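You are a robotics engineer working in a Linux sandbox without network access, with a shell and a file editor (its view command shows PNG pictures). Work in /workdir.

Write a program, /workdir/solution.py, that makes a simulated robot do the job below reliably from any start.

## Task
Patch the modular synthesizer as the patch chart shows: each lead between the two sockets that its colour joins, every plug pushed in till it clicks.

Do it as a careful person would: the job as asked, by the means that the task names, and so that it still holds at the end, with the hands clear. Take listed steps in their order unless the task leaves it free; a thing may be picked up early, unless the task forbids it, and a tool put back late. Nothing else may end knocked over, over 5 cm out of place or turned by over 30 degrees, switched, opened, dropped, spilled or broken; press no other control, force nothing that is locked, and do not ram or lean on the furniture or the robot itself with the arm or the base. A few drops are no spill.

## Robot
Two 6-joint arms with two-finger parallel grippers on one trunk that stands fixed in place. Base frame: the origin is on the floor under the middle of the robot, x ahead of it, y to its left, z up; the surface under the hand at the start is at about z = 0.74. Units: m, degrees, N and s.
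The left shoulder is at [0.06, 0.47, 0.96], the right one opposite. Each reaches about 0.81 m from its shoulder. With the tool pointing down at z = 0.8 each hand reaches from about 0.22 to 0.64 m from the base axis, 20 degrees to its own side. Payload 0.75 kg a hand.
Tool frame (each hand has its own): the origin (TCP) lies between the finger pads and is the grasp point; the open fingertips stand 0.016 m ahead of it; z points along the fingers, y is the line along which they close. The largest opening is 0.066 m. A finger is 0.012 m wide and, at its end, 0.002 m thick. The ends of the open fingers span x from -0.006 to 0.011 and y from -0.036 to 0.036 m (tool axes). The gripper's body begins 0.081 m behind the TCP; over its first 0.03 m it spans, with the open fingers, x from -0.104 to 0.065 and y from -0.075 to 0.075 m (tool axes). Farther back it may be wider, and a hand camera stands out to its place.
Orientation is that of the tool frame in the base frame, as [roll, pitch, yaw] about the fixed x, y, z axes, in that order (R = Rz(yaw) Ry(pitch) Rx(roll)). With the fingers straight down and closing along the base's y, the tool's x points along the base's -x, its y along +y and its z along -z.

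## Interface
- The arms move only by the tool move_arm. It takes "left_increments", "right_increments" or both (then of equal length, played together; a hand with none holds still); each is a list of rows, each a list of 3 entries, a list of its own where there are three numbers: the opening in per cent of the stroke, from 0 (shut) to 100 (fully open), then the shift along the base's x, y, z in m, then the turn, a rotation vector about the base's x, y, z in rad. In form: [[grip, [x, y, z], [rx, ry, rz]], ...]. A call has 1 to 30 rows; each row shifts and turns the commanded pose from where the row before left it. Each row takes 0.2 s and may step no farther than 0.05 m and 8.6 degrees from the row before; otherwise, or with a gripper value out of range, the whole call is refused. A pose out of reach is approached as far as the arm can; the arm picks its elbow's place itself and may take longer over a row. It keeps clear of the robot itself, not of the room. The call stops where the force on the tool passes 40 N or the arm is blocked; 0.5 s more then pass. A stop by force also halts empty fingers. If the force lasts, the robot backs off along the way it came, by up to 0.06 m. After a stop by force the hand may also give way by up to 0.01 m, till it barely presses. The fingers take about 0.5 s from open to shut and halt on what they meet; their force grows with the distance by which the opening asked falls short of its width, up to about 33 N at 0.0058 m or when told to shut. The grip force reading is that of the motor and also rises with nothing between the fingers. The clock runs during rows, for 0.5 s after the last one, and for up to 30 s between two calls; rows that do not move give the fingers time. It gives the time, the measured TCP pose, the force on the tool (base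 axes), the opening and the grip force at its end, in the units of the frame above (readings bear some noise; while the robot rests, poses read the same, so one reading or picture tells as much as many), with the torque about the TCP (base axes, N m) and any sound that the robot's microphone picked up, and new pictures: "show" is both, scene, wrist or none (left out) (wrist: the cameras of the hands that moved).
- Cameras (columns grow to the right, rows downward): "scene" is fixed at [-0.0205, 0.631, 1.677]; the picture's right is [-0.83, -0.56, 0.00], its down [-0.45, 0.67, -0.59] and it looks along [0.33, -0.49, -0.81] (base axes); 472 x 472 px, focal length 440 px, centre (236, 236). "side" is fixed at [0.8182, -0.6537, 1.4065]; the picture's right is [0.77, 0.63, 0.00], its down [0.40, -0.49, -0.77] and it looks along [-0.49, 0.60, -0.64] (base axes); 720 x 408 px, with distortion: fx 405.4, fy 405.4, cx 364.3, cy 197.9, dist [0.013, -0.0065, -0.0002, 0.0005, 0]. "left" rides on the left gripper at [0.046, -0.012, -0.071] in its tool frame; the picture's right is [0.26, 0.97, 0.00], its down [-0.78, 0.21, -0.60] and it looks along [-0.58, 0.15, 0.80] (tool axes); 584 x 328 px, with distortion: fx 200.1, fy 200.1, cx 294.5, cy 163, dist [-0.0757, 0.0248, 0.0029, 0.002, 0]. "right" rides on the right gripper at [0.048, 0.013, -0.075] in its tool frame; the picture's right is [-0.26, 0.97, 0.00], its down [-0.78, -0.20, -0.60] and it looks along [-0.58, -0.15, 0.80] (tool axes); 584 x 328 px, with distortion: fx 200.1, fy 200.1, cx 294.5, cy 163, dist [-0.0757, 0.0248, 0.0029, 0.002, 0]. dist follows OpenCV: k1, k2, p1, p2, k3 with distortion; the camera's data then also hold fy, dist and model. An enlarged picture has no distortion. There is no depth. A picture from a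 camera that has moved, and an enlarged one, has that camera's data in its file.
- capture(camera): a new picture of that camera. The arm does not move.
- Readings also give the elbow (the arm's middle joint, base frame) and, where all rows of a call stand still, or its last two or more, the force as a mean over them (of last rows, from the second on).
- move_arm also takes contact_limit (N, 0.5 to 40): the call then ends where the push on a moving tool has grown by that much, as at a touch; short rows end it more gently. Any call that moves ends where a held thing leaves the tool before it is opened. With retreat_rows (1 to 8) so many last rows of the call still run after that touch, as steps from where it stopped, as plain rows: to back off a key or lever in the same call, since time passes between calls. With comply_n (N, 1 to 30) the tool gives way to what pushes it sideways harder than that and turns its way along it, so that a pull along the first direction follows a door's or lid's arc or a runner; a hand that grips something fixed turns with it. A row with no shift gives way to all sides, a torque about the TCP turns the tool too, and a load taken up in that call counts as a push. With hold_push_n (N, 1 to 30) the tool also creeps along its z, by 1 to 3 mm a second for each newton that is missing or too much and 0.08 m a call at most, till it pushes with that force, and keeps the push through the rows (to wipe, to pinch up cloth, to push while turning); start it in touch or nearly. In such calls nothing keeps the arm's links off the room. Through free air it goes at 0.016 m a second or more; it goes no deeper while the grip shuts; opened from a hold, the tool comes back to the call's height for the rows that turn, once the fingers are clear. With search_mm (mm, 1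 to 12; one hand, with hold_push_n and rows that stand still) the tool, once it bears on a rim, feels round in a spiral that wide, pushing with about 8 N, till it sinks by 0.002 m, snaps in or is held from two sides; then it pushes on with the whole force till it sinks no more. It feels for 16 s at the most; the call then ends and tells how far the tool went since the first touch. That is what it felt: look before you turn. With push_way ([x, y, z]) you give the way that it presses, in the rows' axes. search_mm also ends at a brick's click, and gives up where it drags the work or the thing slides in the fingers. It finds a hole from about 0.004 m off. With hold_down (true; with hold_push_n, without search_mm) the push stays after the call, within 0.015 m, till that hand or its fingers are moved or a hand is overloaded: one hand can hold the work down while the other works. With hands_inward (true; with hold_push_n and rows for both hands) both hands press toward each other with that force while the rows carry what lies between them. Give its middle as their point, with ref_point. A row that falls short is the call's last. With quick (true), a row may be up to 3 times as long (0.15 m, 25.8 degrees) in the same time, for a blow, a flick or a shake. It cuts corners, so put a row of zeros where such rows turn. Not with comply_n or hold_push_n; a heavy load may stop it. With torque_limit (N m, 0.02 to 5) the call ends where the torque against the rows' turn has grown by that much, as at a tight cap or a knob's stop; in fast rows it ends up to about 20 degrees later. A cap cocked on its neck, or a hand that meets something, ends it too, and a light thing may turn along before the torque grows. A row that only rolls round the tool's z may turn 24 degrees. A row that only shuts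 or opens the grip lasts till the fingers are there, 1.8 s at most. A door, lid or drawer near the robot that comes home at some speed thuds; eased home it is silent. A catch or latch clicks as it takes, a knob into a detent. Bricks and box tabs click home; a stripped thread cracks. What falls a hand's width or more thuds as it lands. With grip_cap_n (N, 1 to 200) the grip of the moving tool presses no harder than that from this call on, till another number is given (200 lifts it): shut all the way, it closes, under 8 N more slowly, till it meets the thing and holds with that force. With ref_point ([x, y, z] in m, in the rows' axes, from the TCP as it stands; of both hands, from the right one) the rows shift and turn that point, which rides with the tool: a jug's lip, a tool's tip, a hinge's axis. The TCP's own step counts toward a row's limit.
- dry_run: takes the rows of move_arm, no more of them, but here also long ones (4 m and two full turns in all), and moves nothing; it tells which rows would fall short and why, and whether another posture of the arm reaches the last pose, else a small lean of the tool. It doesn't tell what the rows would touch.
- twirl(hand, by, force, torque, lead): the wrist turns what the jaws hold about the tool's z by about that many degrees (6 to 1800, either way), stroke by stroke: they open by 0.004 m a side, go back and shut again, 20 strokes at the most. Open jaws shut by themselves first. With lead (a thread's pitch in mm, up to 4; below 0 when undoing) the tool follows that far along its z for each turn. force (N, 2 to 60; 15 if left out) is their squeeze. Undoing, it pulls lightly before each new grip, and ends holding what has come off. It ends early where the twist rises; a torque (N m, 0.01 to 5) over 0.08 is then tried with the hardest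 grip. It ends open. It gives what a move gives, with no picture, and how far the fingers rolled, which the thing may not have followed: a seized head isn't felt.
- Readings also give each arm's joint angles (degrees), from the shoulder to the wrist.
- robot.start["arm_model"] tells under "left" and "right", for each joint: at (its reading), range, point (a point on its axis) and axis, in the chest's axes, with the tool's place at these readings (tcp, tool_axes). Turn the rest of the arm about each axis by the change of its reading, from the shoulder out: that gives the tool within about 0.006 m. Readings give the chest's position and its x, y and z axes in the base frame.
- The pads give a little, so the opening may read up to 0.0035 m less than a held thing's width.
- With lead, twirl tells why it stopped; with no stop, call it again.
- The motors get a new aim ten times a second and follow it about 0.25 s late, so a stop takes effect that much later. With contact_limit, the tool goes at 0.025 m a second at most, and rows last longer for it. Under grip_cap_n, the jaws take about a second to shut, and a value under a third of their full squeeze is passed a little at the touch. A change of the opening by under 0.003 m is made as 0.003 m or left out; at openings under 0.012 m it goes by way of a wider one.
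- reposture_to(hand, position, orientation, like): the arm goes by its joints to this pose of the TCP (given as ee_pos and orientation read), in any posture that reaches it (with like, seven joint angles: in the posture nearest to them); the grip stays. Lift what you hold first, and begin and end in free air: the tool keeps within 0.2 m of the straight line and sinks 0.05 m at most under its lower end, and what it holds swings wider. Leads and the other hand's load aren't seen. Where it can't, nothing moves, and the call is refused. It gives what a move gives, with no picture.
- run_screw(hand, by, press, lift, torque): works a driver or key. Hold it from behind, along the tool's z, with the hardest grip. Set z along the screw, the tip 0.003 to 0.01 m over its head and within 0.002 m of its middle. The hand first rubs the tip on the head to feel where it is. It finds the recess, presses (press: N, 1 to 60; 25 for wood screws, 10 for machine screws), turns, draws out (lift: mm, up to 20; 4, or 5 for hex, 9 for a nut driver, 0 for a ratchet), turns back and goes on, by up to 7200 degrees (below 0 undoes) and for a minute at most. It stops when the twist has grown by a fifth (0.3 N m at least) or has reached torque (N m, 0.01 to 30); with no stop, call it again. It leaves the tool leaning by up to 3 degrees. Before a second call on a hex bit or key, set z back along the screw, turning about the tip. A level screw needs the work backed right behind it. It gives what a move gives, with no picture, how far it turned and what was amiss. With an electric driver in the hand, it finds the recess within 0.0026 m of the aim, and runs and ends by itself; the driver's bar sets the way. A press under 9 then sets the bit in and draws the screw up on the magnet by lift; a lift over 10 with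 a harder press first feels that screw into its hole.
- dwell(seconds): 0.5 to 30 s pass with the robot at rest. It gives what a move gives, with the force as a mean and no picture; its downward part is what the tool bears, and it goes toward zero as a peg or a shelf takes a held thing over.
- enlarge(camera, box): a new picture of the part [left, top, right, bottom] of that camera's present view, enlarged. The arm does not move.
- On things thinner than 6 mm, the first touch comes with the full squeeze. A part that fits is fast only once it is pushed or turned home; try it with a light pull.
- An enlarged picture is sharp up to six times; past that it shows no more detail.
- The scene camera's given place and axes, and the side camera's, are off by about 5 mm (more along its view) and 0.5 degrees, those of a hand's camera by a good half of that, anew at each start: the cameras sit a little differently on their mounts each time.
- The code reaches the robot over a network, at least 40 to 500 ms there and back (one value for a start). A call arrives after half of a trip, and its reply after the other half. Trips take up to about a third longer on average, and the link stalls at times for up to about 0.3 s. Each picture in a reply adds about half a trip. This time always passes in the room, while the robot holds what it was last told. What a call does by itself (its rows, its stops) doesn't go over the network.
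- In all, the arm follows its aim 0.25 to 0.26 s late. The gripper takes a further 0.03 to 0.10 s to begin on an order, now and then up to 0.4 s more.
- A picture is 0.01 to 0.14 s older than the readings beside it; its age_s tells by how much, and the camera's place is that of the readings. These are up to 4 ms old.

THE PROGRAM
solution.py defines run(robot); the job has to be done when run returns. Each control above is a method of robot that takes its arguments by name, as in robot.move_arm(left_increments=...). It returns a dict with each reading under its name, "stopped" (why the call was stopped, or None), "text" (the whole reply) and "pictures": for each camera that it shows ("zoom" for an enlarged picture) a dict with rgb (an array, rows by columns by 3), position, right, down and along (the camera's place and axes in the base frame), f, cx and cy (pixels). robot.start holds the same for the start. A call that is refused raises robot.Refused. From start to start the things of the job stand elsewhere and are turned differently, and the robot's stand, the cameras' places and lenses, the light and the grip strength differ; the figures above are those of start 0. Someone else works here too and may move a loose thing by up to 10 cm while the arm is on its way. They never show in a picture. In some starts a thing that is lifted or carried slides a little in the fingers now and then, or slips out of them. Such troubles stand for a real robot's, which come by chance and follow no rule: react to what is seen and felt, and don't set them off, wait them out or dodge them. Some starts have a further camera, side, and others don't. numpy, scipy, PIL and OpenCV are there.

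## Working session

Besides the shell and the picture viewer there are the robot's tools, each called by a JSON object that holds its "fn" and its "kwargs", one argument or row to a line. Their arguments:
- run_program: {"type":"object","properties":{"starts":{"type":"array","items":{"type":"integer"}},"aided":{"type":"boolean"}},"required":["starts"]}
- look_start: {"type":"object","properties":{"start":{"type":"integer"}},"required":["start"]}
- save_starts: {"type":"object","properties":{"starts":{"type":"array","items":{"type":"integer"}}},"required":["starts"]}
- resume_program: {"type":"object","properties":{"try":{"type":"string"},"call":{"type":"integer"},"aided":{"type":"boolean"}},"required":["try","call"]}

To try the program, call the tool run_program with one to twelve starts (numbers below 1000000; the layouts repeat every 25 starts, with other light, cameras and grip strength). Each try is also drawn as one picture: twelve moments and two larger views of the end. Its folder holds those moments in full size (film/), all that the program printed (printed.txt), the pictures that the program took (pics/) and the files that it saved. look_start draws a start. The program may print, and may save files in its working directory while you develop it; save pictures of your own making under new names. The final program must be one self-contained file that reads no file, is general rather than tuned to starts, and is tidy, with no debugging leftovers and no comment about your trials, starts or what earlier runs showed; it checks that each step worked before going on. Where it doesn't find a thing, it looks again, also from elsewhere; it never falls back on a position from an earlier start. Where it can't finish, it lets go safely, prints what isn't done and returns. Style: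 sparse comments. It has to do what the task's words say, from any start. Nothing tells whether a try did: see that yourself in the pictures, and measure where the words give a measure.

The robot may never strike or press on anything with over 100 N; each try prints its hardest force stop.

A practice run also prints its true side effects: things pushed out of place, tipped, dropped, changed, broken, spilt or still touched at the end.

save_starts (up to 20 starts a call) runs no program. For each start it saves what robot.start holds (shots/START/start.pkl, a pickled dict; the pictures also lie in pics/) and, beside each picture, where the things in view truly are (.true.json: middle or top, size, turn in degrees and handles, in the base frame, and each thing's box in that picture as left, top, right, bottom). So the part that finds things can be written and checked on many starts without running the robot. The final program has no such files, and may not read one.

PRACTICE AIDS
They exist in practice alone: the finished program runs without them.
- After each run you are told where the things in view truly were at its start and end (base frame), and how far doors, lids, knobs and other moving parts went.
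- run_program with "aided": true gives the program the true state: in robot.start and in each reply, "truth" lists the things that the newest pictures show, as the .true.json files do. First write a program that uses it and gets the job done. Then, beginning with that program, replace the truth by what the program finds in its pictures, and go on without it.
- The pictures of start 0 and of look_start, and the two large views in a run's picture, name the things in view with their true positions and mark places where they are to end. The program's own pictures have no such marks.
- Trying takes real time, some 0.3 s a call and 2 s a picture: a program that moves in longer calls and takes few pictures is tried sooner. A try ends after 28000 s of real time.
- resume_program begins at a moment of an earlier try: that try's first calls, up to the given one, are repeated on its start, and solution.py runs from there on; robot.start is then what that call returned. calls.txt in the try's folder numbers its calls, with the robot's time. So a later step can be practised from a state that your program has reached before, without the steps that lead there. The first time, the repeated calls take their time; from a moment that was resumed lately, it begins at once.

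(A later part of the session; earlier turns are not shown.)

```bash
cd /workdir; wc -l src/*; cat src/a_base.py src/b_arm.py
```

```text
  199 src/a_base.py
  127 src/b_arm.py
  206 src/c_panel.py
  204 src/d_plug.py
  323 src/e_rig.py
  115 src/f_find.py
  337 src/g_hand.py
  414 src/h_job.py
 1925 total
"""Patch the modular synthesizer as its chart shows.

Both arms are first calibrated against the socket rings. A plug is then picked up by its pin, passed
to the other hand, which takes the barrel from behind, and pushed into its socket till it clicks.
"""
from contextlib import suppress

import cv2
import numpy as np
from scipy import ndimage
from scipy.optimize import least_squares
from scipy.spatial.transform import Rotation

X, Y, Z = np.eye(3)
DEG = np.pi / 180
random = np.random.default_rng(0)


class Failed(Exception):
    pass


class Unreachable(Failed):
    pass


class Stopped(Failed):
    pass


class GiveUp(Exception):
    pass


# ---------------------------------------------------------------- geometry (poses are 4 x 4, batched)

def norm(v):
    return np.linalg.norm(v, axis=-1)


def unit(v):
    return v / np.maximum(norm(v), 1e-12)[..., None]


def dot(a, b):
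    return (a * b).sum(-1)


def over(x):
    return np.maximum(x, 0)


def vec(*parts):
    return np.stack(np.broadcast_arrays(*parts), -1).astype(float)


def pose(position=(0, 0, 0), axes=np.eye(3)):
    position = np.asarray(position, float)
    out = np.zeros(np.broadcast_shapes(position.shape[:-1], axes.shape[:-2]) + (4, 4))
    out[..., :3, :3], out[..., :3, 3], out[..., 3, 3] = axes, position, 1
    return out


def spin(angle, i, j):
    out = pose(np.zeros(np.shape(angle) + (3,)))
    out[..., i, i] = out[..., j, j] = np.cos(angle)
    out[..., j, i], out[..., i, j] = np.sin(angle), -np.sin(angle)
    return out


def rx(angle):
    return spin(angle, 1, 2)


def ry(angle):
    return spin(angle, 2, 0)


def rz(angle):
    return spin(angle, 0, 1)


def place(frame):
    return frame[..., :3, 3]


def axis(frame, i=2):
    return frame[..., :3, i]


def inv(frame):
    axes = np.swapaxes(frame[..., :3, :3], -1, -2)
    return pose(-(axes @ frame[..., :3, 3:])[..., 0], axes)


def apply(frame, points):
    return np.asarray(points) @ np.swapaxes(frame[..., :3, :3], -1, -2) + frame[..., None, :3, 3]


def nudge(six):
    return pose(six[..., :3], Rotation.from_rotvec(six[..., 3:]).as_matrix())


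def between(a, b):
    step = inv(a) @ b
    return np.concatenate([place(step), Rotation.from_matrix(step[..., :3, :3]).as_rotvec()], -1)


def turn_between(a, b):
    return Rotation.from_matrix(b[..., :3, :3] @ np.swapaxes(a[..., :3, :3], -1, -2)).as_rotvec()


def facing(position, direction):
    """A pose with z along the direction and y level."""
    return (pose(position) @ rz(np.arctan2(direction[..., 1], direction[..., 0]))
            @ ry(np.arctan2(norm(direction[..., :2]), direction[..., 2])))


def box_distance(points, low, high):
    out = np.maximum(low - points, points - high)
    return norm(over(out)) + np.minimum(out.max(-1), 0)


def rod_distance(points, a, b):
    share = np.clip((points - a) @ (b - a) / dot(b - a, b - a), 0, 1)
    return norm(points - a - share[..., None] * (b - a))


def minimise(cost, middle, spread, rounds=14, size=300, first=1500):
    """Evolutionary search; cost takes a batch of parameter rows."""
    middle, spread = np.array(middle, float), np.array(spread, float)
    pool = np.vstack([middle, middle + spread * random.uniform(-1, 1, (first, len(middle)))])
    costs = cost(pool)
    for turn in range(rounds):
        keep = np.argsort(costs)[:max(size // (3 + turn), 12)]
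        pool, costs = pool[keep], costs[keep]
        a, b, c = pool[random.integers(len(pool), size=(3, size))]
        young = a + (b - c) * random.uniform(0, 1, (size, 1))
        young += spread * random.normal(size=young.shape) * 0.12 * 0.7 ** turn
        pool, costs = np.vstack([pool, young]), np.concatenate([costs, cost(young)])
    return pool[costs.argmin()], costs.min()


# ---------------------------------------------------------------- pictures

def camera_pose(picture):
    axes = np.stack([picture['right'], picture['down'], picture['along']], 1)
    return pose(picture['position'], Rotation.from_matrix(axes).as_matrix())


def sample(image, pixels):
    flat = np.nan_to_num(pixels, nan=-9).clip(-9, 9999).astype(np.float32).reshape(-1, pixels.shape[-2], 2)
    parts = [cv2.remap(image, part, None, cv2.INTER_LINEAR) for part in np.array_split(flat, len(flat) // 30000 + 1)]
    return np.concatenate(parts).reshape(pixels.shape[:-1] + image.shape[2:])


def blur(image, sigma):
    return cv2.GaussianBlur(image.astype(np.float32), (0, 0), sigma)


def chroma(rgb):
    """log(red / green) + i log(green / blue), with the camera's tone curve taken out."""
    rgb = rgb.astype(np.float32)
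    return np.log((rgb + 4) / (315 - rgb)) @ np.complex64([1, 1j - 1, -1j])


class View:
    def __init__(self, picture, frame, cast=0):
        self.rgb, self.pose, self.cast = np.asarray(picture['rgb']), frame, cast
        self.f = np.array([picture['f'], picture.get('fy', picture['f'])], float)
        self.centre = np.array([picture['cx'], picture['cy']], float)
        self.dist = np.array(picture.get('dist', np.zeros(5)), float)
        self.size = np.array(self.rgb.shape[1::-1])

    def project(self, points, frame=None):
        frame = self.pose if frame is None else frame
        local = (points - place(frame)) @ frame[:3, :3]
        flat = local[..., :2] / np.where(local[..., 2:] > 0.005, local[..., 2:], np.nan)
        if self.dist.any():
            k1, k2, p1, p2, k3 = self.dist
            x, y = flat[..., 0], flat[..., 1]
            r = x * x + y * y
            gain = 1 + r * (k1 + r * (k2 + r * k3)) + 2 * (p1 * y + p2 * x)
            flat = flat * gain[..., None] + r[..., None] * [p2, p1]
        return flat * self.f + self.centre

    def rays(self, pixels):
        flat = (np.reshape(pixels, (-1, 1, 2)) - self.centre) / self.f
        flat = cv2.undistortPointsIter(flat, np.eye(3), self.dist, None, None, (cv2.TERM_CRITERIA_COUNT, 25, 0))
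        return unit(np.c_[flat[:, 0], np.ones(len(flat))] @ self.pose[:3, :3].T)

    def shows(self, points, border=0):
        pixels = self.project(points)
        return ((pixels >= border) & (pixels <= self.size - 1 - border)).all(-1)

    def rectify(self, plane, half, step):
        """The picture laid on the x-y plane of a pose; returns it with each pixel's place in that plane."""
        grid = vec(*np.meshgrid(*(np.arange(-h, h, step) for h in half), indexing='ij'), 0)
        return sample(self.rgb, self.project(apply(plane, grid))), grid


# ---------------------------------------------------------------- the arms

UPPER_ARM, FOREARM, HAND = 0.3059, 0.3, 0.2
STROKE = 0.066
JOINT_LOW = np.array([-120, -60, 22, -150, 16, -166]) * DEG
JOINT_HIGH = np.array([120, 78, 155, 150, 118, 166]) * DEG
JOINT_STOPS = np.array([[-170, -90, 5, -172, 3, -172], [170, 80.5, 164, 172, 124.5, 172]]) * DEG
PLAY = np.array([0.17, 0.62, 0.43, 0.25, 0.1, 0.22]) * DEG
STIFFNESS = np.array([43, 235, 250, 40, 90, 20])

# Balls (x, y, z, radius) that cover the hand; a finger's y counts from its pad.
FINGER_BALLS = np.array([
    [0, 1, 13.5, 2], [7.5, 1, 14, 2], [3.5, 2, 9, 3], [-1, 3, 3, 4], [7, 3, 3, 4], [-3, 5, -5, 5], [7.5, 5.5, -5, 5.5],
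    [-5, 7, -15, 6], [8, 9, -15, 7], [-8, 11, -30, 10], [12, 13, -30, 11], [-16, 14, -52, 14], [14, 16, -50, 15],
    [0, 15, -73, 22]]) / 1000
BODY_BALLS = np.array([
    [0, -56, -94, 27], [0, -20, -94, 27], [0, 20, -94, 27], [0, 56, -94, 27], [-87, 0, -125, 36], [-45, 0, -125, 26],
    [0, 0, -130, 40], [0, 0, -168, 40], [0, 0, -205, 45]]) / 1000
CAMERA_BALL = np.array([53, 13, -87, 14]) / 1000
# The outline of a fingertip as the hand camera sees it.
FINGER_OUTLINE = np.array([[-15, 3.63, -25], [-1.2, -0.17, 15], [8.87, 0.09, 15.6], [14.6, 14.8, -15]]) / 1000


def sag(joints):
    """How far gravity pulls the joints off their command."""
    fore = joints[..., 1] + joints[..., 2]
    lever = np.sin(fore) + 0.3 * (np.sin(fore) * np.cos(joints[..., 4])
                                  + np.cos(fore) * np.cos(joints[..., 3]) * np.sin(joints[..., 4]))
    return vec(0, 0.62 * (1.6 * np.sin(joints[..., 1]) + lever), 0.48 * lever, 0, 0, 0) * DEG


class Arm:
    def __init__(self, start, side):
        self.side, self.sign = side, 1 if side == 'left' else -1
        self.shoulder = np.add(start['chest position'], start['arm_model'][side]['point'][1])
        self.offset = np.zeros(6)
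        self.read(start)
        self.mount = self.given_mount = inv(self.tool) @ camera_pose(start['pictures'][side])
        self.lens = View(start['pictures'][side], self.mount)
        self.command = self.reading - sag(self.joints)
        self.grip, self.cast, self.adrift = STROKE, 0, False
        # The held plug's pose in the tool's frame, and whether the last look failed to confirm it.
        self.hold, self.unsure = None, False

    def read(self, reply):
        axes = Rotation.from_euler('xyz', reply[self.side + '_orientation'], degrees=True).as_matrix()
        self.reading = self.solve(pose(reply[self.side + '_ee_pos'], axes))
        self.opening, self.angles = reply[self.side + '_opening'], reply[self.side + '_joint angles']
        self.wrench = np.r_[reply.get(self.side + '_mean force', reply[self.side + '_force']), reply[self.side + '_torque']]

    @property
    def joints(self):
        return self.reading + self.offset

    @property
    def tool(self):
        return self.forward(self.joints)

    def chain(self, joints):
        q = np.moveaxis(joints, -1, 0)
        elbow = pose(self.shoulder) @ rz(q[0]) @ ry(q[1]) @ pose(UPPER_ARM * Z)
        wrist = elbow @ ry(q[2]) @ pose(FOREARM * Z)
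        return elbow, wrist, wrist @ rz(q[3]) @ ry(q[4]) @ rz(q[5]) @ pose(HAND * Z)

    def forward(self, joints):
        return self.chain(joints)[2]

    def solve(self, tool):
        wrist = place(tool) - HAND * axis(tool) - self.shoulder
        waist = np.arctan2(wrist[..., 1], wrist[..., 0])
        bend = (dot(wrist, wrist) - UPPER_ARM ** 2 - FOREARM ** 2) / (2 * UPPER_ARM * FOREARM)
        elbow = np.arccos(np.clip(bend, -1, 1))
        lift = (np.arctan2(norm(wrist[..., :2]), wrist[..., 2])
                - np.arctan2(FOREARM * np.sin(elbow), UPPER_ARM + FOREARM * np.cos(elbow)))
        w = ry(-lift - elbow) @ rz(-waist) @ tool
        # Out of reach shows as a negative elbow angle.
        return vec(waist, lift, elbow - over(bend - 1), np.arctan2(w[..., 1, 2], w[..., 0, 2]),
                   np.arccos(np.clip(w[..., 2, 2], -1, 1)), np.arctan2(w[..., 2, 1], -w[..., 2, 0]))

    def strain(self, joints):
        """Zero inside the joints' working range."""
        reading = joints - self.offset
        return (over(JOINT_LOW - reading) + over(reading - JOINT_HIGH)).sum(-1)

    def awkward(self, joints):
        """Soft cost of a posture: near a joint's limit or a singularity."""
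        q = joints - self.offset
        return (30 * self.strain(joints) + 3 * over(35 * DEG - q[..., 4]) ** 2 + 3 * over(35 * DEG - q[..., 2]) ** 2
                + 0.1 * q[..., 3] ** 2 + 0.02 * q[..., 5] ** 2)

    def balls(self, joints, opening):
        elbow, wrist, tool = self.chain(joints)
        finger = FINGER_BALLS + [0, opening / 2, 0, 0]
        hand = np.vstack([finger, finger * [1, -1, 1, 1], CAMERA_BALL * [1, -self.sign, 1, 1], BODY_BALLS])
        links = [apply(end, np.outer([0, -0.06, -0.12, -0.18, -0.24], Z)) for end in (wrist, elbow)]
        return np.concatenate([apply(tool, hand[:, :3])] + links, -2), np.r_[hand[:, 3], np.full(10, 0.045)]

    def yielding(self, joints, wrench):
        """How far the command must lie beyond the joints for the tool to exert a force and torque."""
        tool, moved = self.forward(joints), self.forward(joints + 1e-5 * np.eye(6))
        return wrench @ np.c_[place(moved) - place(tool), turn_between(tool, moved)].T / 1e-5 / STIFFNESS

    def commands(self, path, speed):
        """One command a row for a path of true joint angles, allowing for sag and for the play in the joints."""
        readings = np.vstack([self.reading, path - self.offset])
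        lead = self.command - self.reading + sag(self.joints)
        slack = np.clip(lead, -PLAY, PLAY)
        rest = np.clip(lead - slack, -0.3 * PLAY, 0.3 * PLAY)
        commands = [self.command]
        for before, now in zip(readings, readings[1:]):
            way = np.clip((now - before) / (0.03 * DEG), -1, 1)
            slack = np.where(way * slack > 0.7 * PLAY * abs(way), slack,
                             slack + abs(way) * (0.8 * PLAY * np.sign(way) - slack))
            commands.append(now - sag(now + self.offset) + slack + rest)
        commands = np.array(commands)
        poses = self.forward(commands)
        steps = between(poses[:-1], poses[1:])
        clock = np.r_[0, np.cumsum(np.maximum(norm(steps[:, :3]) / (0.2 * speed), norm(steps[:, 3:]) / 0.125))]
        ticks = np.linspace(0, clock[-1], int(clock[-1] * 1.1) + 2)[1:]
        return vec(*(np.interp(np.r_[ticks, clock[-1]], clock, joint) for joint in commands.T))

    def rows(self, commands):
        poses = self.forward(np.vstack([self.command, commands]))
        return [[float(100 * self.grip / STROKE), shift.tolist(), turn.tolist()]
                for shift, turn in zip(np.diff(place(poses), axis=0), turn_between(poses[:-1], poses[1:]))]
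```

```bash
cd /workdir; cat src/e_rig.py src/f_find.py
```

```text
# ---------------------------------------------------------------- moving and looking

STAND_FRONT, STAND_TOP = 0.19, 0.835
# How far plugged cables arch beyond their sockets.
LOOP = np.array([0.12, 0.12, 0.105])


class Rig:
    """The two arms and what they have to keep clear of."""

    def __init__(self, robot):
        self.robot = robot
        self.left, self.right = self.arms = [Arm(robot.start, side) for side in ('left', 'right')]
        self.panel = pose([0.48, 0, 0.8])
        self.chart = None
        self.seated = {}
        self.colour = None
        self.clicks, self.time = 0, 0

    @property
    def table(self):
        return place(self.panel)[2] - PANEL_HEIGHT

    def other(self, arm):
        return self.right if arm is self.left else self.left

    def call(self, name, **arguments):
        try:
            reply = getattr(self.robot, name)(**arguments)
        except self.robot.Refused as refusal:
            raise Failed('%s was refused: %s' % (name, refusal))
        self.clicks += any('snap' in line or 'click' in line for line in reply['text'].split('\n') if line.startswith('heard'))
        if 'left_ee_pos' in reply:
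            self.time = reply['time']
            for arm in self.arms:
                arm.read(reply)
        return reply

    def room(self, points, without=None):
        """Distance from points to the table, the synthesizer with its knobs and plugs, the chart and the robot's stand."""
        local = (points - place(self.panel)) @ self.panel[:3, :3]
        gap = np.minimum(points[..., 2] - self.table, box_distance(local, CASE_LOW, CASE_HIGH))
        posts = [(knob, 0.011, 0.017) for knob in KNOBS]
        posts += [(SOCKETS[key], BARREL_RADIUS, 0.052) for key in self.seated if key != without]
        near = gap < 0.11
        close, least = local[near], gap[near]
        for foot, radius, height in posts:
            aside = np.hypot(close[:, 0] - foot[0], close[:, 1] - foot[1]) - radius
            above = close[:, 2] - height
            least = np.minimum(least, np.hypot(over(aside), over(above)) + np.minimum(np.maximum(aside, above), 0))
        gap[near] = least
        stand = np.hypot(over(points[..., 0] - STAND_FRONT), over(points[..., 2] - STAND_TOP))
        return np.minimum.reduce([gap, stand, self.chart_distance(points)])

    def chart_distance(self, points):
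        sheet = pose([0.55, 0, self.table]) @ ry(-CHART_LEAN) if self.chart is None else self.chart
        local = (points - place(sheet)) @ sheet[:3, :3]
        return box_distance(local, np.array([-0.2, -CHART_HALF_WIDTH, -0.25]), np.array([CHART_HEIGHT, CHART_HALF_WIDTH, 0.003]))

    def body(self, arm, joints, opening=None, hold=None):
        points, radii = arm.balls(joints, arm.opening if opening is None else opening)
        radii = radii + np.minimum(0.3 * radii, 0.006)
        if hold is not None:
            points = np.concatenate([points, apply(arm.forward(joints) @ hold, PLUG_BALLS[:, :3])], -2)
            radii = np.r_[radii, PLUG_BALLS[:, 3]]
        return points, radii

    def clearance(self, body, against=None, without=None):
        points, radii = body
        gap = (self.room(points, without) - radii).min(-1)
        return gap if against is None else np.minimum(gap, apart(body, against))

    def headroom(self, body):
        """Distance from a body to the space through which the plugged cables arch."""
        points, radii = body
        sockets = np.array([SOCKETS[key] for key in self.seated] or [-Z])
        local = (points - place(self.panel)) @ self.panel[:3, :3]
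        return (box_distance(local, sockets.min(0) - LOOP, sockets.max(0) + LOOP) - radii).min(-1)

    def standing(self, arm):
        return self.body(arm, arm.joints, hold=arm.hold)

    def drive(self, arm, commands, show='none', **options):
        commands = np.clip(commands, *JOINT_STOPS)
        rows = arm.rows(commands)
        for first in range(0, len(rows), 30):
            reply = self.call('move_arm', show=show if first + 30 >= len(rows) else 'none',
                              **{arm.side + '_increments': rows[first:first + 30]}, **options)
            if reply['stopped'] or 'out of reach' in reply['text']:
                for each in self.arms:
                    each.command, each.adrift = each.reading - sag(each.joints), True
                raise Stopped('the %s arm fell short: %s' % (arm.side, reply['stopped'] or 'out of reach'))
        arm.command = commands[-1]
        return reply

    def resync(self, arm):
        """Sets the commanded pose anew, since a stop leaves it unknown."""
        command, arm.adrift = np.clip(arm.reading - sag(arm.joints), *JOINT_STOPS), False
        tool = arm.forward(command)
        self.call('reposture_to', hand=arm.side, position=place(tool).tolist(), like=list(arm.angles),
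                  orientation=Rotation.from_matrix(tool[:3, :3]).as_euler('xyz', degrees=True).tolist())
        note('resync', arm.side, (arm.reading - sag(arm.joints) - command) / DEG) #dev
        arm.command = command

    def follow(self, arm, path, speed=0.2, **options):
        reply = self.drive(arm, arm.commands(path, speed), **options)
        note('   miss', arm.side, between(arm.forward(path[-1]), arm.tool)[:3] * 1000, (path[-1] - arm.joints) / DEG, arm.wrench[:3]) #dev
        return reply

    def relax(self, arm):
        self.drive(arm, np.linspace(arm.command, arm.reading - sag(arm.joints), 5)[[1, 2, 3, 4, 4]])

    def glide(self, arm, tool, speed=0.08, **options):
        """A straight move of the tool."""
        start = arm.tool
        path = arm.solve(start @ nudge(np.linspace(0, 1, 21)[1:, None] * between(start, tool)))
        if path[:, 2].min() < 8 * DEG or abs(np.diff(np.vstack([arm.joints, path]), axis=0)).max() > 0.5:
            raise Unreachable('a straight move is out of reach')
        return self.follow(arm, path, speed, **options)

    def settle(self, arm, tool, tolerance):
        miss = between(arm.tool, tool)
        if norm(miss[:3]) > tolerance or norm(miss[3:]) > 1.5 * DEG:
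            self.glide(arm, tool, 0.05)

    def set_grip(self, arm, opening):
        arm.grip = opening
        self.drive(arm, np.array([arm.command] * 2))

    def other_end(self, arm=None):
        """Where the lead in work is plugged in or held, other than by this arm; None if nowhere."""
        plugs = [each.tool @ each.hold for each in self.arms if each is not arm and each.hold is not None]
        plugs += [self.seat(key) for key, colour in self.seated.items() if colour == self.colour]
        return boot(plugs[0]) if plugs else None

    def seat(self, key):
        return self.panel @ pose(SOCKETS[key] + BARREL_END * Z) @ ry(np.pi)

    def route(self, arm, goal):
        start, against, tether = arm.joints, self.standing(self.other(arm)), self.other_end(arm)
        opening = max(arm.opening, arm.grip)

        def paths(bends, count):
            t = np.linspace(0, 1, count + 1)[1:, None]
            return (start + t * (goal - start) + 3 * t * (1 - t) ** 2 * bends[..., None, :6]
                    + 3 * t * t * (1 - t) * bends[..., None, 6:])

        def gaps(joints):
            body = self.body(arm, joints, opening, arm.hold)
            return vec(self.clearance(body, against), self.headroom(body))

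        ends = np.minimum(gaps(np.array([start, goal])), 0.035)
        share = np.linspace(0, 1, 21)[1:, None]
        span = max(abs(goal - start).max(), 0.02) * 0.08
        wanted = np.minimum(0.035, np.minimum(ends[0] + share * span, ends[1] + (1 - share) * span)) - 0.002
        allowed = max(arm.strain(start), arm.strain(goal)) + 0.01

        def faults(bends):
            joints = paths(bends, 20)
            out = over(wanted - gaps(joints)).max(-2) @ [1, 0.4] + 0.1 * over(arm.strain(joints) - allowed).max(-1)
            if tether is not None and arm.hold is not None:
                reach = norm(boot(arm.forward(joints) @ arm.hold) - tether)
                out += over(reach - np.maximum(reach[..., [0, -1]].max(-1, keepdims=True), LEASH)).max(-1) * 0.3
            return out

        bends = np.zeros(12)
        if faults(bends) > 0.004:
            bends, _ = minimise(lambda b: 100 * faults(b) + 0.3 * norm(b * np.tile([1, 1, 1, 0.4, 0.4, 0.2], 2)),
                                bends, np.full(12, 0.7), rounds=12, size=50, first=150)
            if gaps(paths(bends, 40))[:, 0].min() < min(ends[:, 0].min(), 0.004) - 0.004:
                raise Unreachable('no free way for the %s arm' % arm.side)
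        return paths(bends, 40)

    def travel(self, arm, goal, speed=None, **options):
        if arm.adrift:
            self.resync(arm)
        return self.follow(arm, self.route(arm, goal), speed or (0.2 if arm.hold is None else 0.15), **options)

    def view(self, arm, reply=None):
        reply = reply or self.call('capture', camera=arm.side)
        return View(reply['pictures'][arm.side], arm.tool @ arm.mount, arm.cast)

    def zoom(self, arm, points, margin):
        """An enlarged picture from a hand's camera that takes in the points."""
        camera, lens = arm.tool @ arm.mount, arm.lens
        pixels = np.nan_to_num(lens.project(np.reshape(points, (-1, 3)), camera))
        pad = lens.f[0] * margin / norm(np.reshape(points, (-1, 3)) - place(camera)).min()
        half = np.minimum(np.maximum(np.ptp(pixels, axis=0) / 2 + pad, lens.size / 12), lens.size / 2 - 1)
        middle = np.clip((pixels.min(0) + pixels.max(0)) / 2, half, lens.size - 1 - half)
        box = np.r_[middle - half, middle + half].round().astype(int).tolist()
        return View(self.call('enlarge', camera=arm.side, box=box)['pictures']['zoom'], camera, arm.cast)

    def viewpoint(self, arm, point, distance, azimuth=None, tilt=25 * DEG, roll=0.0, aim=-13 * DEG):
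        """Joint angles from which the hand's camera sees a point, the tool about as azimuth, tilt and roll say."""
        if azimuth is None:
            azimuth = np.arctan2(*(point - arm.shoulder)[1::-1])
        wish, against = np.array([azimuth, tilt, roll, distance]), self.standing(self.other(arm))

        def joints(x):
            return arm.solve(pose(point) @ rz(x[..., 0]) @ ry(np.pi - x[..., 1]) @ rz(x[..., 2])
                             @ pose(-place(arm.mount) - x[..., 3:] * vec(np.sin(aim), 0, np.cos(aim))))

        def cost(x):
            q = joints(x)
            body = self.body(arm, q, max(arm.opening, arm.grip), arm.hold)
            return (30 * arm.strain(q) + 300 * over(0.025 - self.clearance(body, against)) + 50 * over(0.02 - self.headroom(body))
                    + (((x - wish) * [1, 1.5, 0.7, 8]) ** 2).sum(-1))

        best, _ = minimise(cost, wish, [1.2, 0.7, 1.5, 0.6 * distance], rounds=8, size=100, first=400)
        if arm.strain(joints(best)) > 0.02:
            raise Unreachable('no view for the %s hand' % arm.side)
        return joints(best)

    def look(self, arm, point, distance, **wish):
        return self.view(arm, self.travel(arm, self.viewpoint(arm, point, distance, **wish), show='wrist'))

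    def park(self, arm):
        goal = arm.solve(pose(arm.shoulder + [0.3, -0.04 * arm.sign, 0]) @ ry(np.pi))
        if abs(goal - arm.joints).max() > 0.05:
            self.travel(arm, goal)

    def level(self, view, camera):
        """The panel's pose on the table, from a camera's pose in its frame."""
        panel = view.pose @ inv(camera)
        ray = place(panel) - place(view.pose)
        middle = place(panel) + ray * (place(self.panel)[2] - place(panel)[2]) / ray[2]
        return pose(middle) @ rz(np.arctan2(panel[1, 0], panel[0, 0]))

    def glimpse(self):
        """A rough place of the panel, from the fixed camera."""
        picture = self.call('capture', camera='scene')['pictures']['scene']
        view = View(picture, camera_pose(picture))
        sighting = sight_panel(view, self.panel)
        if sighting:
            self.panel = self.level(view, sighting[0])

    def panel_moved(self, arm, view):
        """Whether the synthesizer has left its place; if so, it is found again."""
        rings = find_rings(view, self.panel, (0.08, 0.17))
        note('rings', len(rings), (norm(RINGS[:, None] - rings).min(0) < 0.004).sum()) #dev
        if (norm(RINGS[:, None] - rings).min(0) < 0.004).sum() > max(1, len(rings) / 2):
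            return False
        for distance in (0.24, 0.3):
            view = self.look(arm, place(self.panel), distance)
            sighting = sight_panel(view, self.panel)
            if sighting:
                panel = self.level(view, sighting[0])
                if norm(apply(panel, RINGS) - apply(self.panel, RINGS)).max() > 0.004:
                    self.panel = panel
                    return True
                break
        return False

    def read_chart(self):
        point, marks = np.array([0.76, place(self.panel)[1], self.table + 0.1]), {}
        for arm, distance, tilt, aside in ((self.left, 0.5, 45, 0), (self.right, 0.42, 35, 0), (self.left, 0.38, 25, 0.15),
                                           (self.right, 0.45, 45, -0.15), (self.left, 0.33, 30, 0), (self.right, 0.33, 15, 0)):
            arm.grip = 0.012
            view = self.look(arm, point + aside * Y * (self.chart is None), distance, tilt=tilt * DEG, aim=-14 * DEG)
            chart = find_chart(view, self.table)
            if chart is not None:
                self.chart, point = chart, apply(chart, CHART_DOTS[:len(RINGS)]).mean(0)
                marks.update(read_chart(view, chart))
            self.park(arm)
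            patch = {colour: [key for key in marks if marks[key] == colour] for colour in COLOURS}
            note('chart', None if chart is None else place(chart), patch) #dev
            if all(len(keys) == 2 for keys in patch.values()):
                return patch
            marks = {key: colour for key, colour in marks.items() if len(patch[colour]) <= 2}
        raise Failed('the chart could not be read')

    def calibrate(self):
        for arm in self.arms:
            self.park(arm)
        self.glimpse()
        calibration = Calibration(self.arms, self.panel)
        for arm in self.arms:
            for shift in ([0.45, 0.03, -0.06], [0.5, 0.1, -0.08], [0.4, -0.05, -0.04]):
                tool = pose(arm.shoulder + np.multiply(shift, [1, arm.sign, 1])) @ ry(190 * DEG)
                picture = self.travel(arm, arm.solve(tool), show='wrist')['pictures'][arm.side]
                arm.cast = colour_cast(picture['rgb'])
                edges = finger_edges(View(picture, arm.given_mount), arm.opening)
                if edges and len(edges[0]) > 45:
                    calibration.edges.append((arm, *edges))
                    break
            calibration.solve()
            arm.grip, seen = 0.012, 0
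            for aside, distance, swing, tilt, roll in SURVEY:
                point = apply(self.panel, [[-0.02, aside * arm.sign, 0]])[0]
                azimuth = np.arctan2(*(point - arm.shoulder)[1::-1]) + swing * DEG * arm.sign
                try:
                    view = self.look(arm, point, distance, azimuth=azimuth, tilt=tilt * DEG, roll=roll * DEG * arm.sign)
                except Unreachable:
                    continue
                sighting = sight_panel(view, self.panel, 6 if seen > 1 else 8)
                if sighting and (seen < 2 or norm(place(self.panel @ sighting[0]) - place(view.pose)) < 0.015):
                    calibration.sightings.append((arm, arm.reading, *sighting))
                    self.panel, seen = calibration.solve(), seen + 1
                if seen == 7:
                    break
            if seen < 4:
                raise Failed('the panel was not found')
            self.park(arm)
        note('calibrated', np.sort(abs(calibration.misfit(calibration.values)[28:28 + 6 * len(calibration.sightings)]))[[-1, -5, -15]]) #dev


# Views of the panel: place along it, distance, and the tool's swing, tilt and roll.
SURVEY = [(0, 0.33, 0, 25, 0), (0, 0.27, 0, 35, 50), (0.04, 0.2, 25, 30, -50), (0.04, 0.22, 0, 25, -130),
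          (0, 0.19, 0, 30, 0), (0.05, 0.2, -25, 20, 90), (0, 0.21, -10, 35, 140), (0, 0.38, 0, 30, 20), (0.05, 0.25, 15, 15, 0),
          (0, 0.25, -15, 35, -30), (-0.03, 0.28, 0, 45, 30), (0.03, 0.18, 10, 30, 40)]


def bulk(body):
    """A body without its fingers."""
    return body[0][..., 2 * len(FINGER_BALLS):, :], body[1][2 * len(FINGER_BALLS):]


def apart(body, other):
    (a, a_radii), (b, b_radii) = body, other
    squares = dot(a, a)[..., :, None] + dot(b, b)[..., None, :] - 2 * a @ np.swapaxes(b, -1, -2)
    return (np.sqrt(over(squares)) - a_radii[:, None] - b_radii).min((-1, -2))


# ---------------------------------------------------------------- finding loose plugs

class Finder(Rig):
    def __init__(self, robot):
        super().__init__(robot)
        self.hints = {colour: [] for colour in COLOURS}

    def case_distance(self, points):
        return box_distance((points - place(self.panel)) @ self.panel[:3, :3] * [1, 1, 0] - 0.03 * Z, CASE_LOW, CASE_HIGH)

    def support(self, view, ray):
        """Where a ray meets a barrel that lies on the synthesizer or on the table; None if it meets neither."""
        eye = place(view.pose)
        top, low = (eye + ray * (height + BARREL_RADIUS - eye[2]) / ray[2] for height in (place(self.panel)[2], self.table))
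        point = top if self.case_distance(top) < 0 else low
        clear = self.chart_distance(np.linspace(eye, point, 80)).min() > 0.002
        return point if clear and 0.12 < point[0] < 0.85 and abs(point[1]) < 0.8 else None

    def locate(self, view, colour, guess):
        """A loose plug near a guessed place, with its score: lying flat if that fits, else in any pose."""
        ray = unit(guess - place(view.pose))
        point, flat = self.support(view, ray), (None, -1)
        if point is not None:
            flat = fit_plug(view, colour, near(facing(point, X)), [0.002, 0.015, 0.015, 6.3, 0.2])
        if flat[1] > 0.8:
            return flat
        sight = facing(guess - 0.01 * ray, ray)
        plug, score = fit_plug(view, colour, lambda x: pose(apply(sight, x[..., None, :3])[..., 0, :]) @ rz(x[..., 3])
                               @ ry(np.pi / 2 + x[..., 4]), [0.015, 0.015, 0.05, 6.3, 1.6])
        return (plug, score - 0.1) if score - 0.1 > flat[1] and self.room(ends(plug)).min() > -0.006 else flat

    def raised(self, view, plug):
        """A loose plug's pose allowing for its lying on another, which its size in a close picture tells."""
        ray = unit(place(plug) - place(view.pose))
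        higher, _ = fit_plug(view, self.colour, lambda x: pose(x[..., :1] * ray / ray[2]) @ near(plug)(x[..., :5] * [0, 1, 1, 1, 1]),
                             [0.012, 0.003, 0.006, 0.1, 0.2])
        note('raised', (ends(higher) - ends(plug))[:, 2] * 1000) #dev
        return higher if (ends(higher) - ends(plug))[:, 2].mean() > 0.007 else plug

    def spot(self, arm, view):
        """The loose plugs of the lead in work that a picture shows, and places that deserve another look."""
        known = [self.seat(key) for key in self.seated if self.seated[key] == self.colour]
        known += [each.tool @ each.hold for each in self.arms if each.hold is not None]
        found, doubts = [], []
        for ray in barrels(view, self.colour, self.table + BARREL_RADIUS)[:6]:
            point = self.support(view, ray)
            if point is None or len(found + known) > 1 or any(hidden(view, point, plug, 0.004) for plug in known + found):
                continue
            plug, score = self.locate(view, self.colour, point)
            note('   spot', self.colour, place(plug) * 1000, axis(plug), score) #dev
            if 0.45 < score < 0.85:
                plug, score = self.locate(self.zoom(arm, place(plug), 0.055), self.colour, place(plug))
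                note('   spot zoomed', place(plug) * 1000, axis(plug), score) #dev
            if any(hidden(view, place(plug), each) for each in known + found):
                continue
            if score > 0.7 and view.shows(place(plug) + np.outer([-0.025, 0.025], axis(plug))).all():
                found.append(plug)
            elif score > 0.45 or not view.shows(point, 25):
                doubts.append(point)
        return found, doubts

    def remember(self, view):
        """Notes where the leads that come later seem to lie."""
        for colour in [each for each in COLOURS if not self.hints[each] and each not in (self.colour, *self.seated.values())]:
            for ray in barrels(view, colour, self.table + BARREL_RADIUS)[:3]:
                point = self.support(view, ray)
                if point is not None and self.case_distance(point) > 0 and self.locate(view, colour, point)[1] > 0.7:
                    self.hints[colour] = [point]
                    break

    def covered(self, arm, view, points):
        """Which places the hand's camera sees well: near enough, clear of the fingers and with nothing in the way."""
        sight = points - place(view.pose)
        local = sight @ arm.tool[:3, :3]
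        free = self.room(points - np.array([0.02, 0.04, 0.07, 0.12])[:, None, None, None] * unit(sight)).min(0) > 0
        return (free & (norm(sight) < 0.45) & (local[..., 0] > -0.4 * local[..., 2])
                & view.shows(points, 0.03 * view.f[0] / norm(sight)[..., None]))

    def find(self, arms, views):
        """Loose plugs of the lead in work and the picture of them; looks at the likeliest place not yet seen."""
        points = vec(*np.mgrid[0.22:0.8:0.02, -0.72:0.73:0.02], self.table + BARREL_RADIUS)
        points[self.case_distance(points) < 0, 2] += PANEL_HEIGHT
        aside = points[..., 1] - place(self.panel)[1]
        hints, tether = self.hints[self.colour], self.other_end()
        if hints or tether is not None:
            odds = sum(np.exp(-norm((points - hint)[..., :2]) / 0.07) for hint in hints) + np.full(aside.shape, 0.002)
        else:
            odds = np.exp(-((points[..., 0] - 0.55) / 0.15) ** 2 - ((abs(aside) - 0.32) / 0.2) ** 2) + 0.01
        odds *= (self.chart_distance(points) > 0.005) * (1 if tether is None else norm(points - tether) < CORD + 0.08)
        odds *= np.max([arm.sign * aside > -0.15 for arm in arms], 0)
        doubts, visited = [], []
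        for turn in range(views):
            point = doubts.pop(0) if doubts else points.reshape(-1, 3)[blur(odds, 2.5).argmax()]
            visited.append(point)
            arm = max(arms, key=lambda arm: arm.sign * (point - place(self.panel))[1])
            if len(arms) > 1:
                self.park(self.other(arm))
            arm.grip = STROKE
            odds *= np.where(norm((points - point)[..., :2]) < 0.05, 0.3, 1)
            try:
                view = self.look(arm, point, 0.27 if hints else 0.34, tilt=(8, 20, 0)[turn % 3] * DEG, aim=-15 * DEG)
            except Unreachable:
                continue
            odds *= np.where(self.covered(arm, view, points), 0.02, 1)
            self.remember(view)
            found, doubts = self.spot(arm, view)
            doubts = [each for each in doubts if norm(visited - each).min() > 0.06]
            note('find', self.colour, point, [place(each) * 1000 for each in found], len(doubts)) #dev
            if found:
                others = [hint for hint in hints if len(found) < 2 and norm(hint - place(found[0])) > 0.1]
                self.hints[self.colour] = others[-1:] + [place(plug) for plug in found]
                return found, view
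        raise Failed('no loose %s plug was found' % self.colour)
```

```bash
cd /workdir; cat src/g_hand.py
```

```text
# ---------------------------------------------------------------- handling plugs

PAD = 0.0037
# Places along a plug where the fingers close on it.
PIN_GRIP, BARREL_GRIP, REAR_GRIP, BOOT_GRIP = 0.034, -0.004, -0.009, -0.029
# Ways to pick a plug up: the place along it and the fingers' opening.
BY_PIN, BY_BARREL, BY_BOOT = ([(PIN_GRIP, 0.022), (PIN_GRIP, 0.014)], [(REAR_GRIP, 0.027), (REAR_GRIP, 0.022)],
                              [(BOOT_GRIP, 0.027), (BOOT_GRIP, 0.02)])
# Ever wider searches for a held plug: their spread, their handicap, and the score that ends the searching.
SLIPS = [(np.full(5, 1.5), 0, np.inf), (np.full(5, 3.0), 0.1, 1.45), ([2.5, 2, 2.5, 2, 4.3], 0.15, np.inf)]
SURE_IN_HAND, WORST_PICK = 0.9, 6.5


def grasp(angle, along, depth):
    """A plug's pose in the tool's frame: its angle to the fingers, where on it they close, and where in them it lies."""
    return pose(vec(PAD, 0, depth)) @ ry(angle) @ pose(vec(0, 0, -along))


def grip_place(hold):
    return dot([PAD, 0, 0.008] - place(hold), axis(hold))


def grip_angle(hold):
    return np.arctan2(hold[0, 2], hold[2, 2])


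def squared(hold):
    """A hold as the shut fingers make it: midway between them and parallel to them."""
    return pose(place(hold) * [1, 0, 1]) @ ry(grip_angle(hold))


def by_pin(hold):
    return grip_place(hold) > BARREL_END


def from_behind(hold):
    return 8 * DEG < grip_angle(hold) < 52 * DEG and grip_place(hold) < 0.008 and norm(np.cross(
        [PAD, 0, 0.006] - place(hold), axis(hold))) < 0.007


def fits(opening, hold):
    """Whether the fingers' opening is that of this grip."""
    if grip_place(hold) < -BARREL_END:
        return 0.0015 < opening < 0.009
    return 0.0024 < opening < 0.0065 if by_pin(hold) else 0.0115 < opening < 0.0155


def nearest_roll(plug, hold, tool):
    """The pose nearest to the tool's that holds the plug so."""
    tools = plug @ rz(np.linspace(-np.pi, np.pi, 1441)) @ inv(hold)
    return tools[norm(between(tool, tools)[:, 3:]).argmin()]


def posed(x):
    """A plug's pose from its place, heading and slope."""
    return pose(x[..., :3]) @ rz(x[..., 3]) @ ry(np.pi / 2 + x[..., 4])


def dangling(tool, hold):
    """Soft cost of a hand's attitude: from behind, the cable has to hang away from the camera."""
    if from_behind(hold):
        return 5 * axis(tool, 1)[..., 2] ** 2 + 3 * over(-axis(tool, 0)[..., 2])
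    return 2 * over(axis(tool)[..., 2] + 0.3)


class Handler(Finder):
    def ready_place(self, arm):
        """Where this arm passes a plug on: high enough for the cable to hang clear of the sockets."""
        return apply(self.panel, [[-0.1, 0.1 * arm.sign, 0.21]])[0]

    def stretch(self, arm, plugs):
        """How far poses of an arm's plug would overdraw its lead."""
        tether = self.other_end(arm)
        return 0 if tether is None else over(norm(boot(plugs) - tether) - LEASH)

    def clutter(self, view, plug):
        """Places around a plug where a cable or another plug lies."""
        points = place(plug) + vec(*np.mgrid[-0.06:0.06:0.0014, -0.06:0.06:0.0014], -0.004).reshape(-1, 3)
        points = points[rod_distance(points, *ends(plug)) < 0.022]
        points = points[sample(coloured(view), view.project(points)) > 0.5]
        return points[~hidden(view, points, plug, 0.002)]

    def plan_pick(self, arm, plug, grips, clutter=np.zeros((0, 3))):
        against = self.standing(self.other(arm))

        def tools(x):
            return plug @ rz(x[..., 0]) @ inv(grasp(x[..., 1], x[..., 3], x[..., 2]))

        def cost(x, along, opening):
            tool = tools(x)
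            q, before = arm.solve(tool), arm.solve(tool @ pose(-0.045 * Z))
            gap = self.clearance(self.body(arm, q, opening), against)
            local = abs(apply(inv(tool), clutter) - [PAD, 0, 0])
            caught = ((local[..., 0] < 0.008) & (local[..., 1] < opening / 2 + 0.004)).sum(-1)
            return (arm.awkward(q) + 30 * arm.strain(before) + 2000 * over(-gap) + 8 * axis(tool, 1)[..., 2] ** 2
                    + 0.5 * (x[..., 1] + 80 * DEG) ** 2 + 300 * over(x[..., 2] - 0.012) + 30 * abs(x[..., 2] - 0.004)
                    + 0.1 * ((x[..., 3] - along) / 0.004) ** 4 + np.minimum(0.06 * caught, 1.5 + 0.01 * caught))

        options = []
        for (along, opening), penalty in zip(grips, (0, 0.3, 1.5, 1.8)):
            if not options or min(options)[0] > penalty + 0.3:
                best, value = minimise(lambda x: cost(x, along, opening), [0, -75 * DEG, 0.009, along],
                                       [np.pi, 50 * DEG, 0.005, 0.004], size=200, first=1000)
                options.append((value + penalty, opening, best))
        value, opening, best = min(options)
        note('   pick plan', arm.side, best[:2] / DEG, best[2:] * 1000, opening, value, len(clutter), arm.solve(tools(best)) / DEG) #dev
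        return value, tools(best), opening

    def pick(self, arm, plug, grips):
        value, tool, opening = self.plan_pick(arm, plug, grips)
        for _ in range(3):
            if value > WORST_PICK:
                raise Failed('the %s plug cannot be reached' % self.colour)
            arm.grip = 0.045
            self.travel(arm, arm.solve(tool @ pose(-0.045 * Z)))
            view = self.zoom(arm, ends(plug), 0.025)
            plug, score = self.locate(view, self.colour, place(plug))
            if score < 0.7:
                raise Failed('the %s plug is not where it was' % self.colour)
            plug = self.raised(view, plug)
            value, tool, opening = self.plan_pick(arm, plug, grips, self.clutter(view, plug))
            note('close', place(plug) * 1000, self.table * 1000, axis(plug), score, 'plan', value, opening * 1000) #dev
            miss = between(arm.tool, tool @ pose(-0.045 * Z))
            if value < WORST_PICK and norm(miss[:3]) < 0.035 and norm(miss[3:]) < 25 * DEG:
                break
        else:
            raise Failed('no steady view of the %s plug' % self.colour)
        arm.grip = opening
        self.glide(arm, tool @ pose(-0.016 * Z))
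        self.settle(arm, tool @ pose(-0.014 * Z), 0.0035)
        self.glide(arm, tool @ pose(0.001 * Z), 0.04)
        self.take(arm, plug)
        self.hints[self.colour] = [hint for hint in self.hints[self.colour] if norm(hint - place(plug)) > 0.02] or [place(plug)]
        self.glide(arm, pose(0.05 * Z) @ arm.tool)

    def take(self, arm, plug):
        hold = inv(arm.tool) @ plug
        self.set_grip(arm, 0)
        note('gripped', arm.side, arm.opening * 1000, place(hold) * 1000) #dev
        if not fits(arm.opening, hold):
            self.let_go(arm)
            raise Failed('the %s hand missed the plug' % arm.side)
        arm.hold = squared(hold)

    def let_go(self, arm):
        arm.hold = None
        self.set_grip(arm, 0.026)
        self.glide(arm, arm.tool @ pose(-0.05 * Z))

    def inspect(self, arm, also=np.zeros((0, 3))):
        """Measures where the plug lies in the fingers."""
        arm.unsure = True
        if not fits(arm.opening, arm.hold):
            raise Failed('the %s hand has lost its grip on the plug' % arm.side)
        model = slipped(arm.tool @ squared(arm.hold), grip_place(arm.hold))
        points = np.vstack([ends(arm.tool @ arm.hold), apply(arm.tool, [[-0.02, 0, 0.01], [0.02, 0, 0.01]]), also])
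        for margin in (0.018, 0.04):
            view, best = self.zoom(arm, points, margin), -np.inf
            for spread, handicap, enough in SLIPS:
                plug, score = fit_plug(view, self.colour, model, spread, True)
                if score - handicap > best:
                    best, hold = score - handicap, inv(arm.tool) @ plug
                if best > enough:
                    break
            note('in hand', arm.side, place(hold) * 1000, float(grip_angle(hold) / DEG), 'along', grip_place(hold) * 1000, 'score', best, arm.opening * 1000) #dev
            if best > SURE_IN_HAND and fits(arm.opening, hold):
                arm.hold, arm.unsure = hold, False
                return view
        raise Failed('the plug was not seen in the %s hand' % arm.side)

    def plan_carry(self, arm, home, slope=0.0, more=lambda plugs, body: 0):
        """Joint angles that bring the held plug's boot near a place; more adds to the cost of a pose."""
        against = self.standing(self.other(arm))

        def joints(x):
            return arm.solve(posed(x) @ rz(x[..., 5]) @ inv(arm.hold))

        def cost(x):
            q = joints(x)
            body = self.body(arm, q, hold=arm.hold)
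            return (arm.awkward(q) + 200 * over(0.04 - self.clearance(body, against)) + 40 * over(0.02 - self.headroom(body))
                    + dangling(arm.forward(q), arm.hold) + 0.2 * x[..., 3] ** 2 + (x[..., 4] - slope) ** 2
                    + 60 * norm((boot(posed(x)) - home) * [1, 1, 2]) ** 2 + 60 * self.stretch(arm, posed(x)) + more(posed(x), body))

        best, value = minimise(cost, np.r_[home, 0, slope, 0], [0.08, 0.1, 0.06, 1.5, 0.6, np.pi], size=150, first=800)
        note('carry', arm.side, home * 1000, (boot(posed(best)) - home) * 1000, best[3:] / DEG, value, joints(best) / DEG) #dev
        return joints(best)

    def clear_place(self, arm, view):
        """Bare table beside the synthesizer, within a lead's reach of where its plugs are passed on."""
        points = vec(*np.mgrid[0.33:0.6:0.003, -0.7:0.7:0.003], self.table + 0.004)
        others = np.max([colour_map(view, colour) for colour in COLOURS if colour != self.colour], 0)
        litter = blur(sample(others, view.project(points)) + 0.02 * ~view.shows(points), 9)
        way = (points - self.ready_place(arm))[..., :2]
        cost = (30 * litter + 100 * (norm(way) - 0.3) ** 2 + 30 * (points[..., 0] - 0.43) ** 2 + 10 * (arm.sign * way[..., 1] < 0)
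                + 40 * over(0.12 - np.minimum(self.case_distance(points), self.chart_distance(points))))
        note('clear place', points.reshape(-1, 3)[cost.argmin()] * 1000, cost.min(), litter.ravel()[cost.argmin()] * 30) #dev
        return points.reshape(-1, 3)[cost.argmin()]

    def lay_out(self, arm, view):
        """Lowers the loose plug of a hanging lead onto a clear place."""
        self.hints[self.colour] = [self.clear_place(arm, view)]
        self.travel(arm, self.plan_carry(arm, self.hints[self.colour][0] + (HANGING - 0.01) * Z, -60 * DEG))

    def hoist(self, arm):
        """Lifts the whole lead off the table, out from under other things."""
        plug = arm.tool @ arm.hold
        middle = boot(plug) - 0.12 * axis(plug)
        self.travel(arm, self.plan_carry(arm, np.r_[max(middle[0], 0.38), middle[1], self.table + HANGING + 0.04], -70 * DEG), 0.09)
        snap(self, place(arm.tool) - 0.3 * Z, 0.45) #dev
        self.inspect(arm)

    def hooked(self, plugs):
        """A plug whose cable runs straight to a foot of the synthesizer, and where it comes out from under the case."""
        gaps = np.array([rod_distance(apply(self.panel, FEET), boot(plug), boot(plug) - 0.22 * axis(plug)) for plug in plugs])
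        which, foot = np.unravel_index(gaps.argmin(), gaps.shape)
        note('feet', gaps.min(1) * 1000) #dev
        return (plugs[which], apply(self.panel, FEET * [1, 1.15, 1])[foot]) if gaps.min() < 0.05 else None

    def unhook(self, arm, edge, view):
        """Draws a lead out from round a foot: a slow pull raises that corner of the case till the other plug passes."""
        toward, against = unit((arm.shoulder - edge) * [1, 1, 0]), self.standing(self.other(arm))
        way = unit(Z + self.slant * toward)

        def joints(x):
            turn = rz(x[..., 0]) @ ry(x[..., 1]) @ rz(x[..., 2]) @ pose(-BOOT_END * Z) @ inv(arm.hold)
            return arm.solve(pose(edge + np.outer([0.22, 0.38, 0.54], way)) @ turn[..., None, :, :])

        def cost(x):
            q = joints(x)
            gap = self.clearance(self.body(arm, q[..., 0, :], hold=arm.hold), against)
            return arm.awkward(q).sum(-1) + 200 * over(0.04 - gap) + 3 * x[..., 1] ** 2

        self.travel(arm, joints(minimise(cost, np.zeros(3), [np.pi, 0.4, np.pi], size=150, first=800)[0])[0], 0.06)
        force, stuck, arm.adrift = 8, 0, True
        while boot(arm.tool @ arm.hold)[2] < self.table + 0.52:
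            before = place(arm.tool)[2]
            reply = self.call('move_arm', **{arm.side + '_increments': [[0, [0, 0, 0], [0, 0, 0]]] * 12},
                              hold_push_n=force, push_way=way.tolist(), hold_down=True)
            rise = place(arm.tool)[2] - before
            note('PULL', force, place(arm.tool) * 1000, arm.wrench[:3], arm.opening * 1000, reply['stopped'], self.spy()) #dev
            stuck += rise < 0.002
            force = int(np.clip(force + (2 if rise < 0.006 else -1), 8, 30))
            if reply['stopped'] or stuck > 20:
                arm.unsure = True
                raise Failed('the lead is caught under the synthesizer')
        self.lay_out(arm, view)
        self.put_down(arm)

    def put_down(self, arm):
        """Lays the plug on the table, where a hand can get at its pin."""
        home = np.array([0.44, place(self.panel)[1] + 0.32 * arm.sign, self.table + BARREL_RADIUS])
        tether, against = self.other_end(arm), self.standing(self.other(arm))
        if tether is None and self.hints[self.colour]:
            tether = self.hints[self.colour][-1]
        others = [hint for colour in COLOURS if colour not in (self.colour, *self.seated.values()) for hint in self.hints[colour]]

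        def tools(x):
            return posed(x) @ rz(x[..., 5]) @ inv(arm.hold)

        def cost(x):
            q, plug = arm.solve(tools(x)), ends(posed(x))
            gap = self.clearance(self.body(arm, q, 0.026, arm.hold), against)
            out = arm.awkward(q) + 2000 * over(0.002 - gap) + 100 * (x[..., 2] - self.table) + 10 * norm(x[..., :3] - home) ** 2
            out += 60 * (over([0.025, 0.08] - self.case_distance(plug)) + over([0.28, 0.33] - plug[..., 0])).max(-1)
            out += sum(20 * over(0.08 - norm(plug - hint).min(-1)) for hint in others)
            out += 0.15 * x[..., 3] ** 2 + 2 * axis(tools(x), 1)[..., 2] ** 2
            return out if tether is None else out + 100 * over(norm(plug[..., 0, :] - tether) - LEASH)

        best, value = minimise(cost, np.r_[home + [0, -0.25 * arm.sign, 0.02], 0, 0.4, 0], [0.15, 0.42, 0.025, 2, 0.7, np.pi],
                               rounds=20, first=3000)
        note('put down', arm.side, best[:3] * 1000, best[3:] / DEG, value) #dev
        self.travel(arm, arm.solve(pose(0.1 * Z) @ tools(best)))
        self.glide(arm, tools(best), 0.06)
        self.hints[self.colour].append(best[:3])
        self.let_go(arm)

    def plan_handover(self, giver, hold):
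        taker, home = self.other(giver), self.ready_place(giver)

        def joints(x):
            tools = (giver, posed(x) @ rz(x[..., 5]) @ inv(giver.hold)), (taker, posed(x) @ rz(x[..., 6]) @ inv(hold))
            return [arm.solve(tool @ pose(-back * Z)) for arm, tool in tools for back in (0, 0.045)]

        def cost(x):
            give, after, take, before = joints(x)
            a, b = self.body(giver, give, 0.022), self.body(taker, take, 0.032)
            eye = place(taker.forward(before) @ taker.mount)
            sight = np.linspace(eye, x[..., :3], 6, axis=-2)[..., :5, :], np.full(5, 0.008)
            out = giver.awkward(give) + taker.awkward(take) + 30 * taker.strain(before) + 10 * giver.strain(after)
            out += 200 * (over(0.03 - self.clearance(a)) + over(0.03 - self.clearance(b)) + over(0.012 - apart(a, b)))
            out += 40 * (over(0.028 - np.minimum(apart(bulk(a), b), apart(a, bulk(b)))) + over(-apart(sight, a)))
            out += 40 * (over(0.02 - np.minimum(self.headroom(a), self.headroom(b))) + self.stretch(giver, posed(x)))
            out += dangling(giver.forward(give), giver.hold) + dangling(taker.forward(take), hold)
            out += 0.3 * x[..., 3] ** 2 + 2 * (x[..., 4] - 0.35) ** 2 + 30 * norm((x[..., :3] - home) * [1, 1, 2]) ** 2
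            # So that the turn toward the socket leaves the cable on the giver's side.
            return out + from_behind(hold) * over(-taker.sign * take[..., 5])

        best, value = minimise(cost, np.r_[home, 0, 0.35, 0, np.pi],
                               [0.06, 0.08, 0.04, 1, 0.4, np.pi, 0.5 if from_behind(hold) else np.pi], rounds=18, size=150, first=1000)
        note('handover plan', (best[:3] - home) * 1000, best[3:] / DEG, value, joints(best)[0] / DEG, joints(best)[2] / DEG) #dev
        return value, joints(best)

    def hand_over(self, giver, hold):
        taker = self.other(giver)
        value, (give, _, take, before) = self.plan_handover(giver, hold)
        if value > 2.5:
            giver.unsure = True
            raise Failed('the plug cannot be passed on as the %s hand holds it' % giver.side)
        if apart(self.body(giver, give, hold=giver.hold), self.standing(taker)) < 0.03:
            self.park(taker)
        planned = giver.hold
        self.travel(giver, give)
        self.inspect(giver)
        if norm(ends(giver.hold) - ends(planned)).max() > 0.012:
            return
        taker.grip = 0.04
        self.travel(taker, before)
        plug = giver.tool @ giver.hold
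        seen, score = fit_plug(self.zoom(taker, ends(plug), 0.02), self.colour, near(plug), [0.005, 0.005, 0.005, 0.08, 0.08], True)
        note('taker sees', between(plug, seen)[:3] * 1000, between(plug, seen)[3:] / DEG, score) #dev
        if score > SURE_IN_HAND:
            plug = seen
        else:
            self.inspect(giver)
            plug = giver.tool @ giver.hold
        tool = nearest_roll(plug, hold, taker.forward(take))
        taker.grip = 0.03
        self.glide(taker, tool @ pose(-0.025 * Z))
        self.glide(taker, tool, 0.05)
        self.settle(taker, tool, 0.0025)
        snap(self, place(plug) - 0.1 * Z, 0.35) #dev
        self.take(taker, plug)
        self.let_go(giver)
        self.inspect(taker)
```

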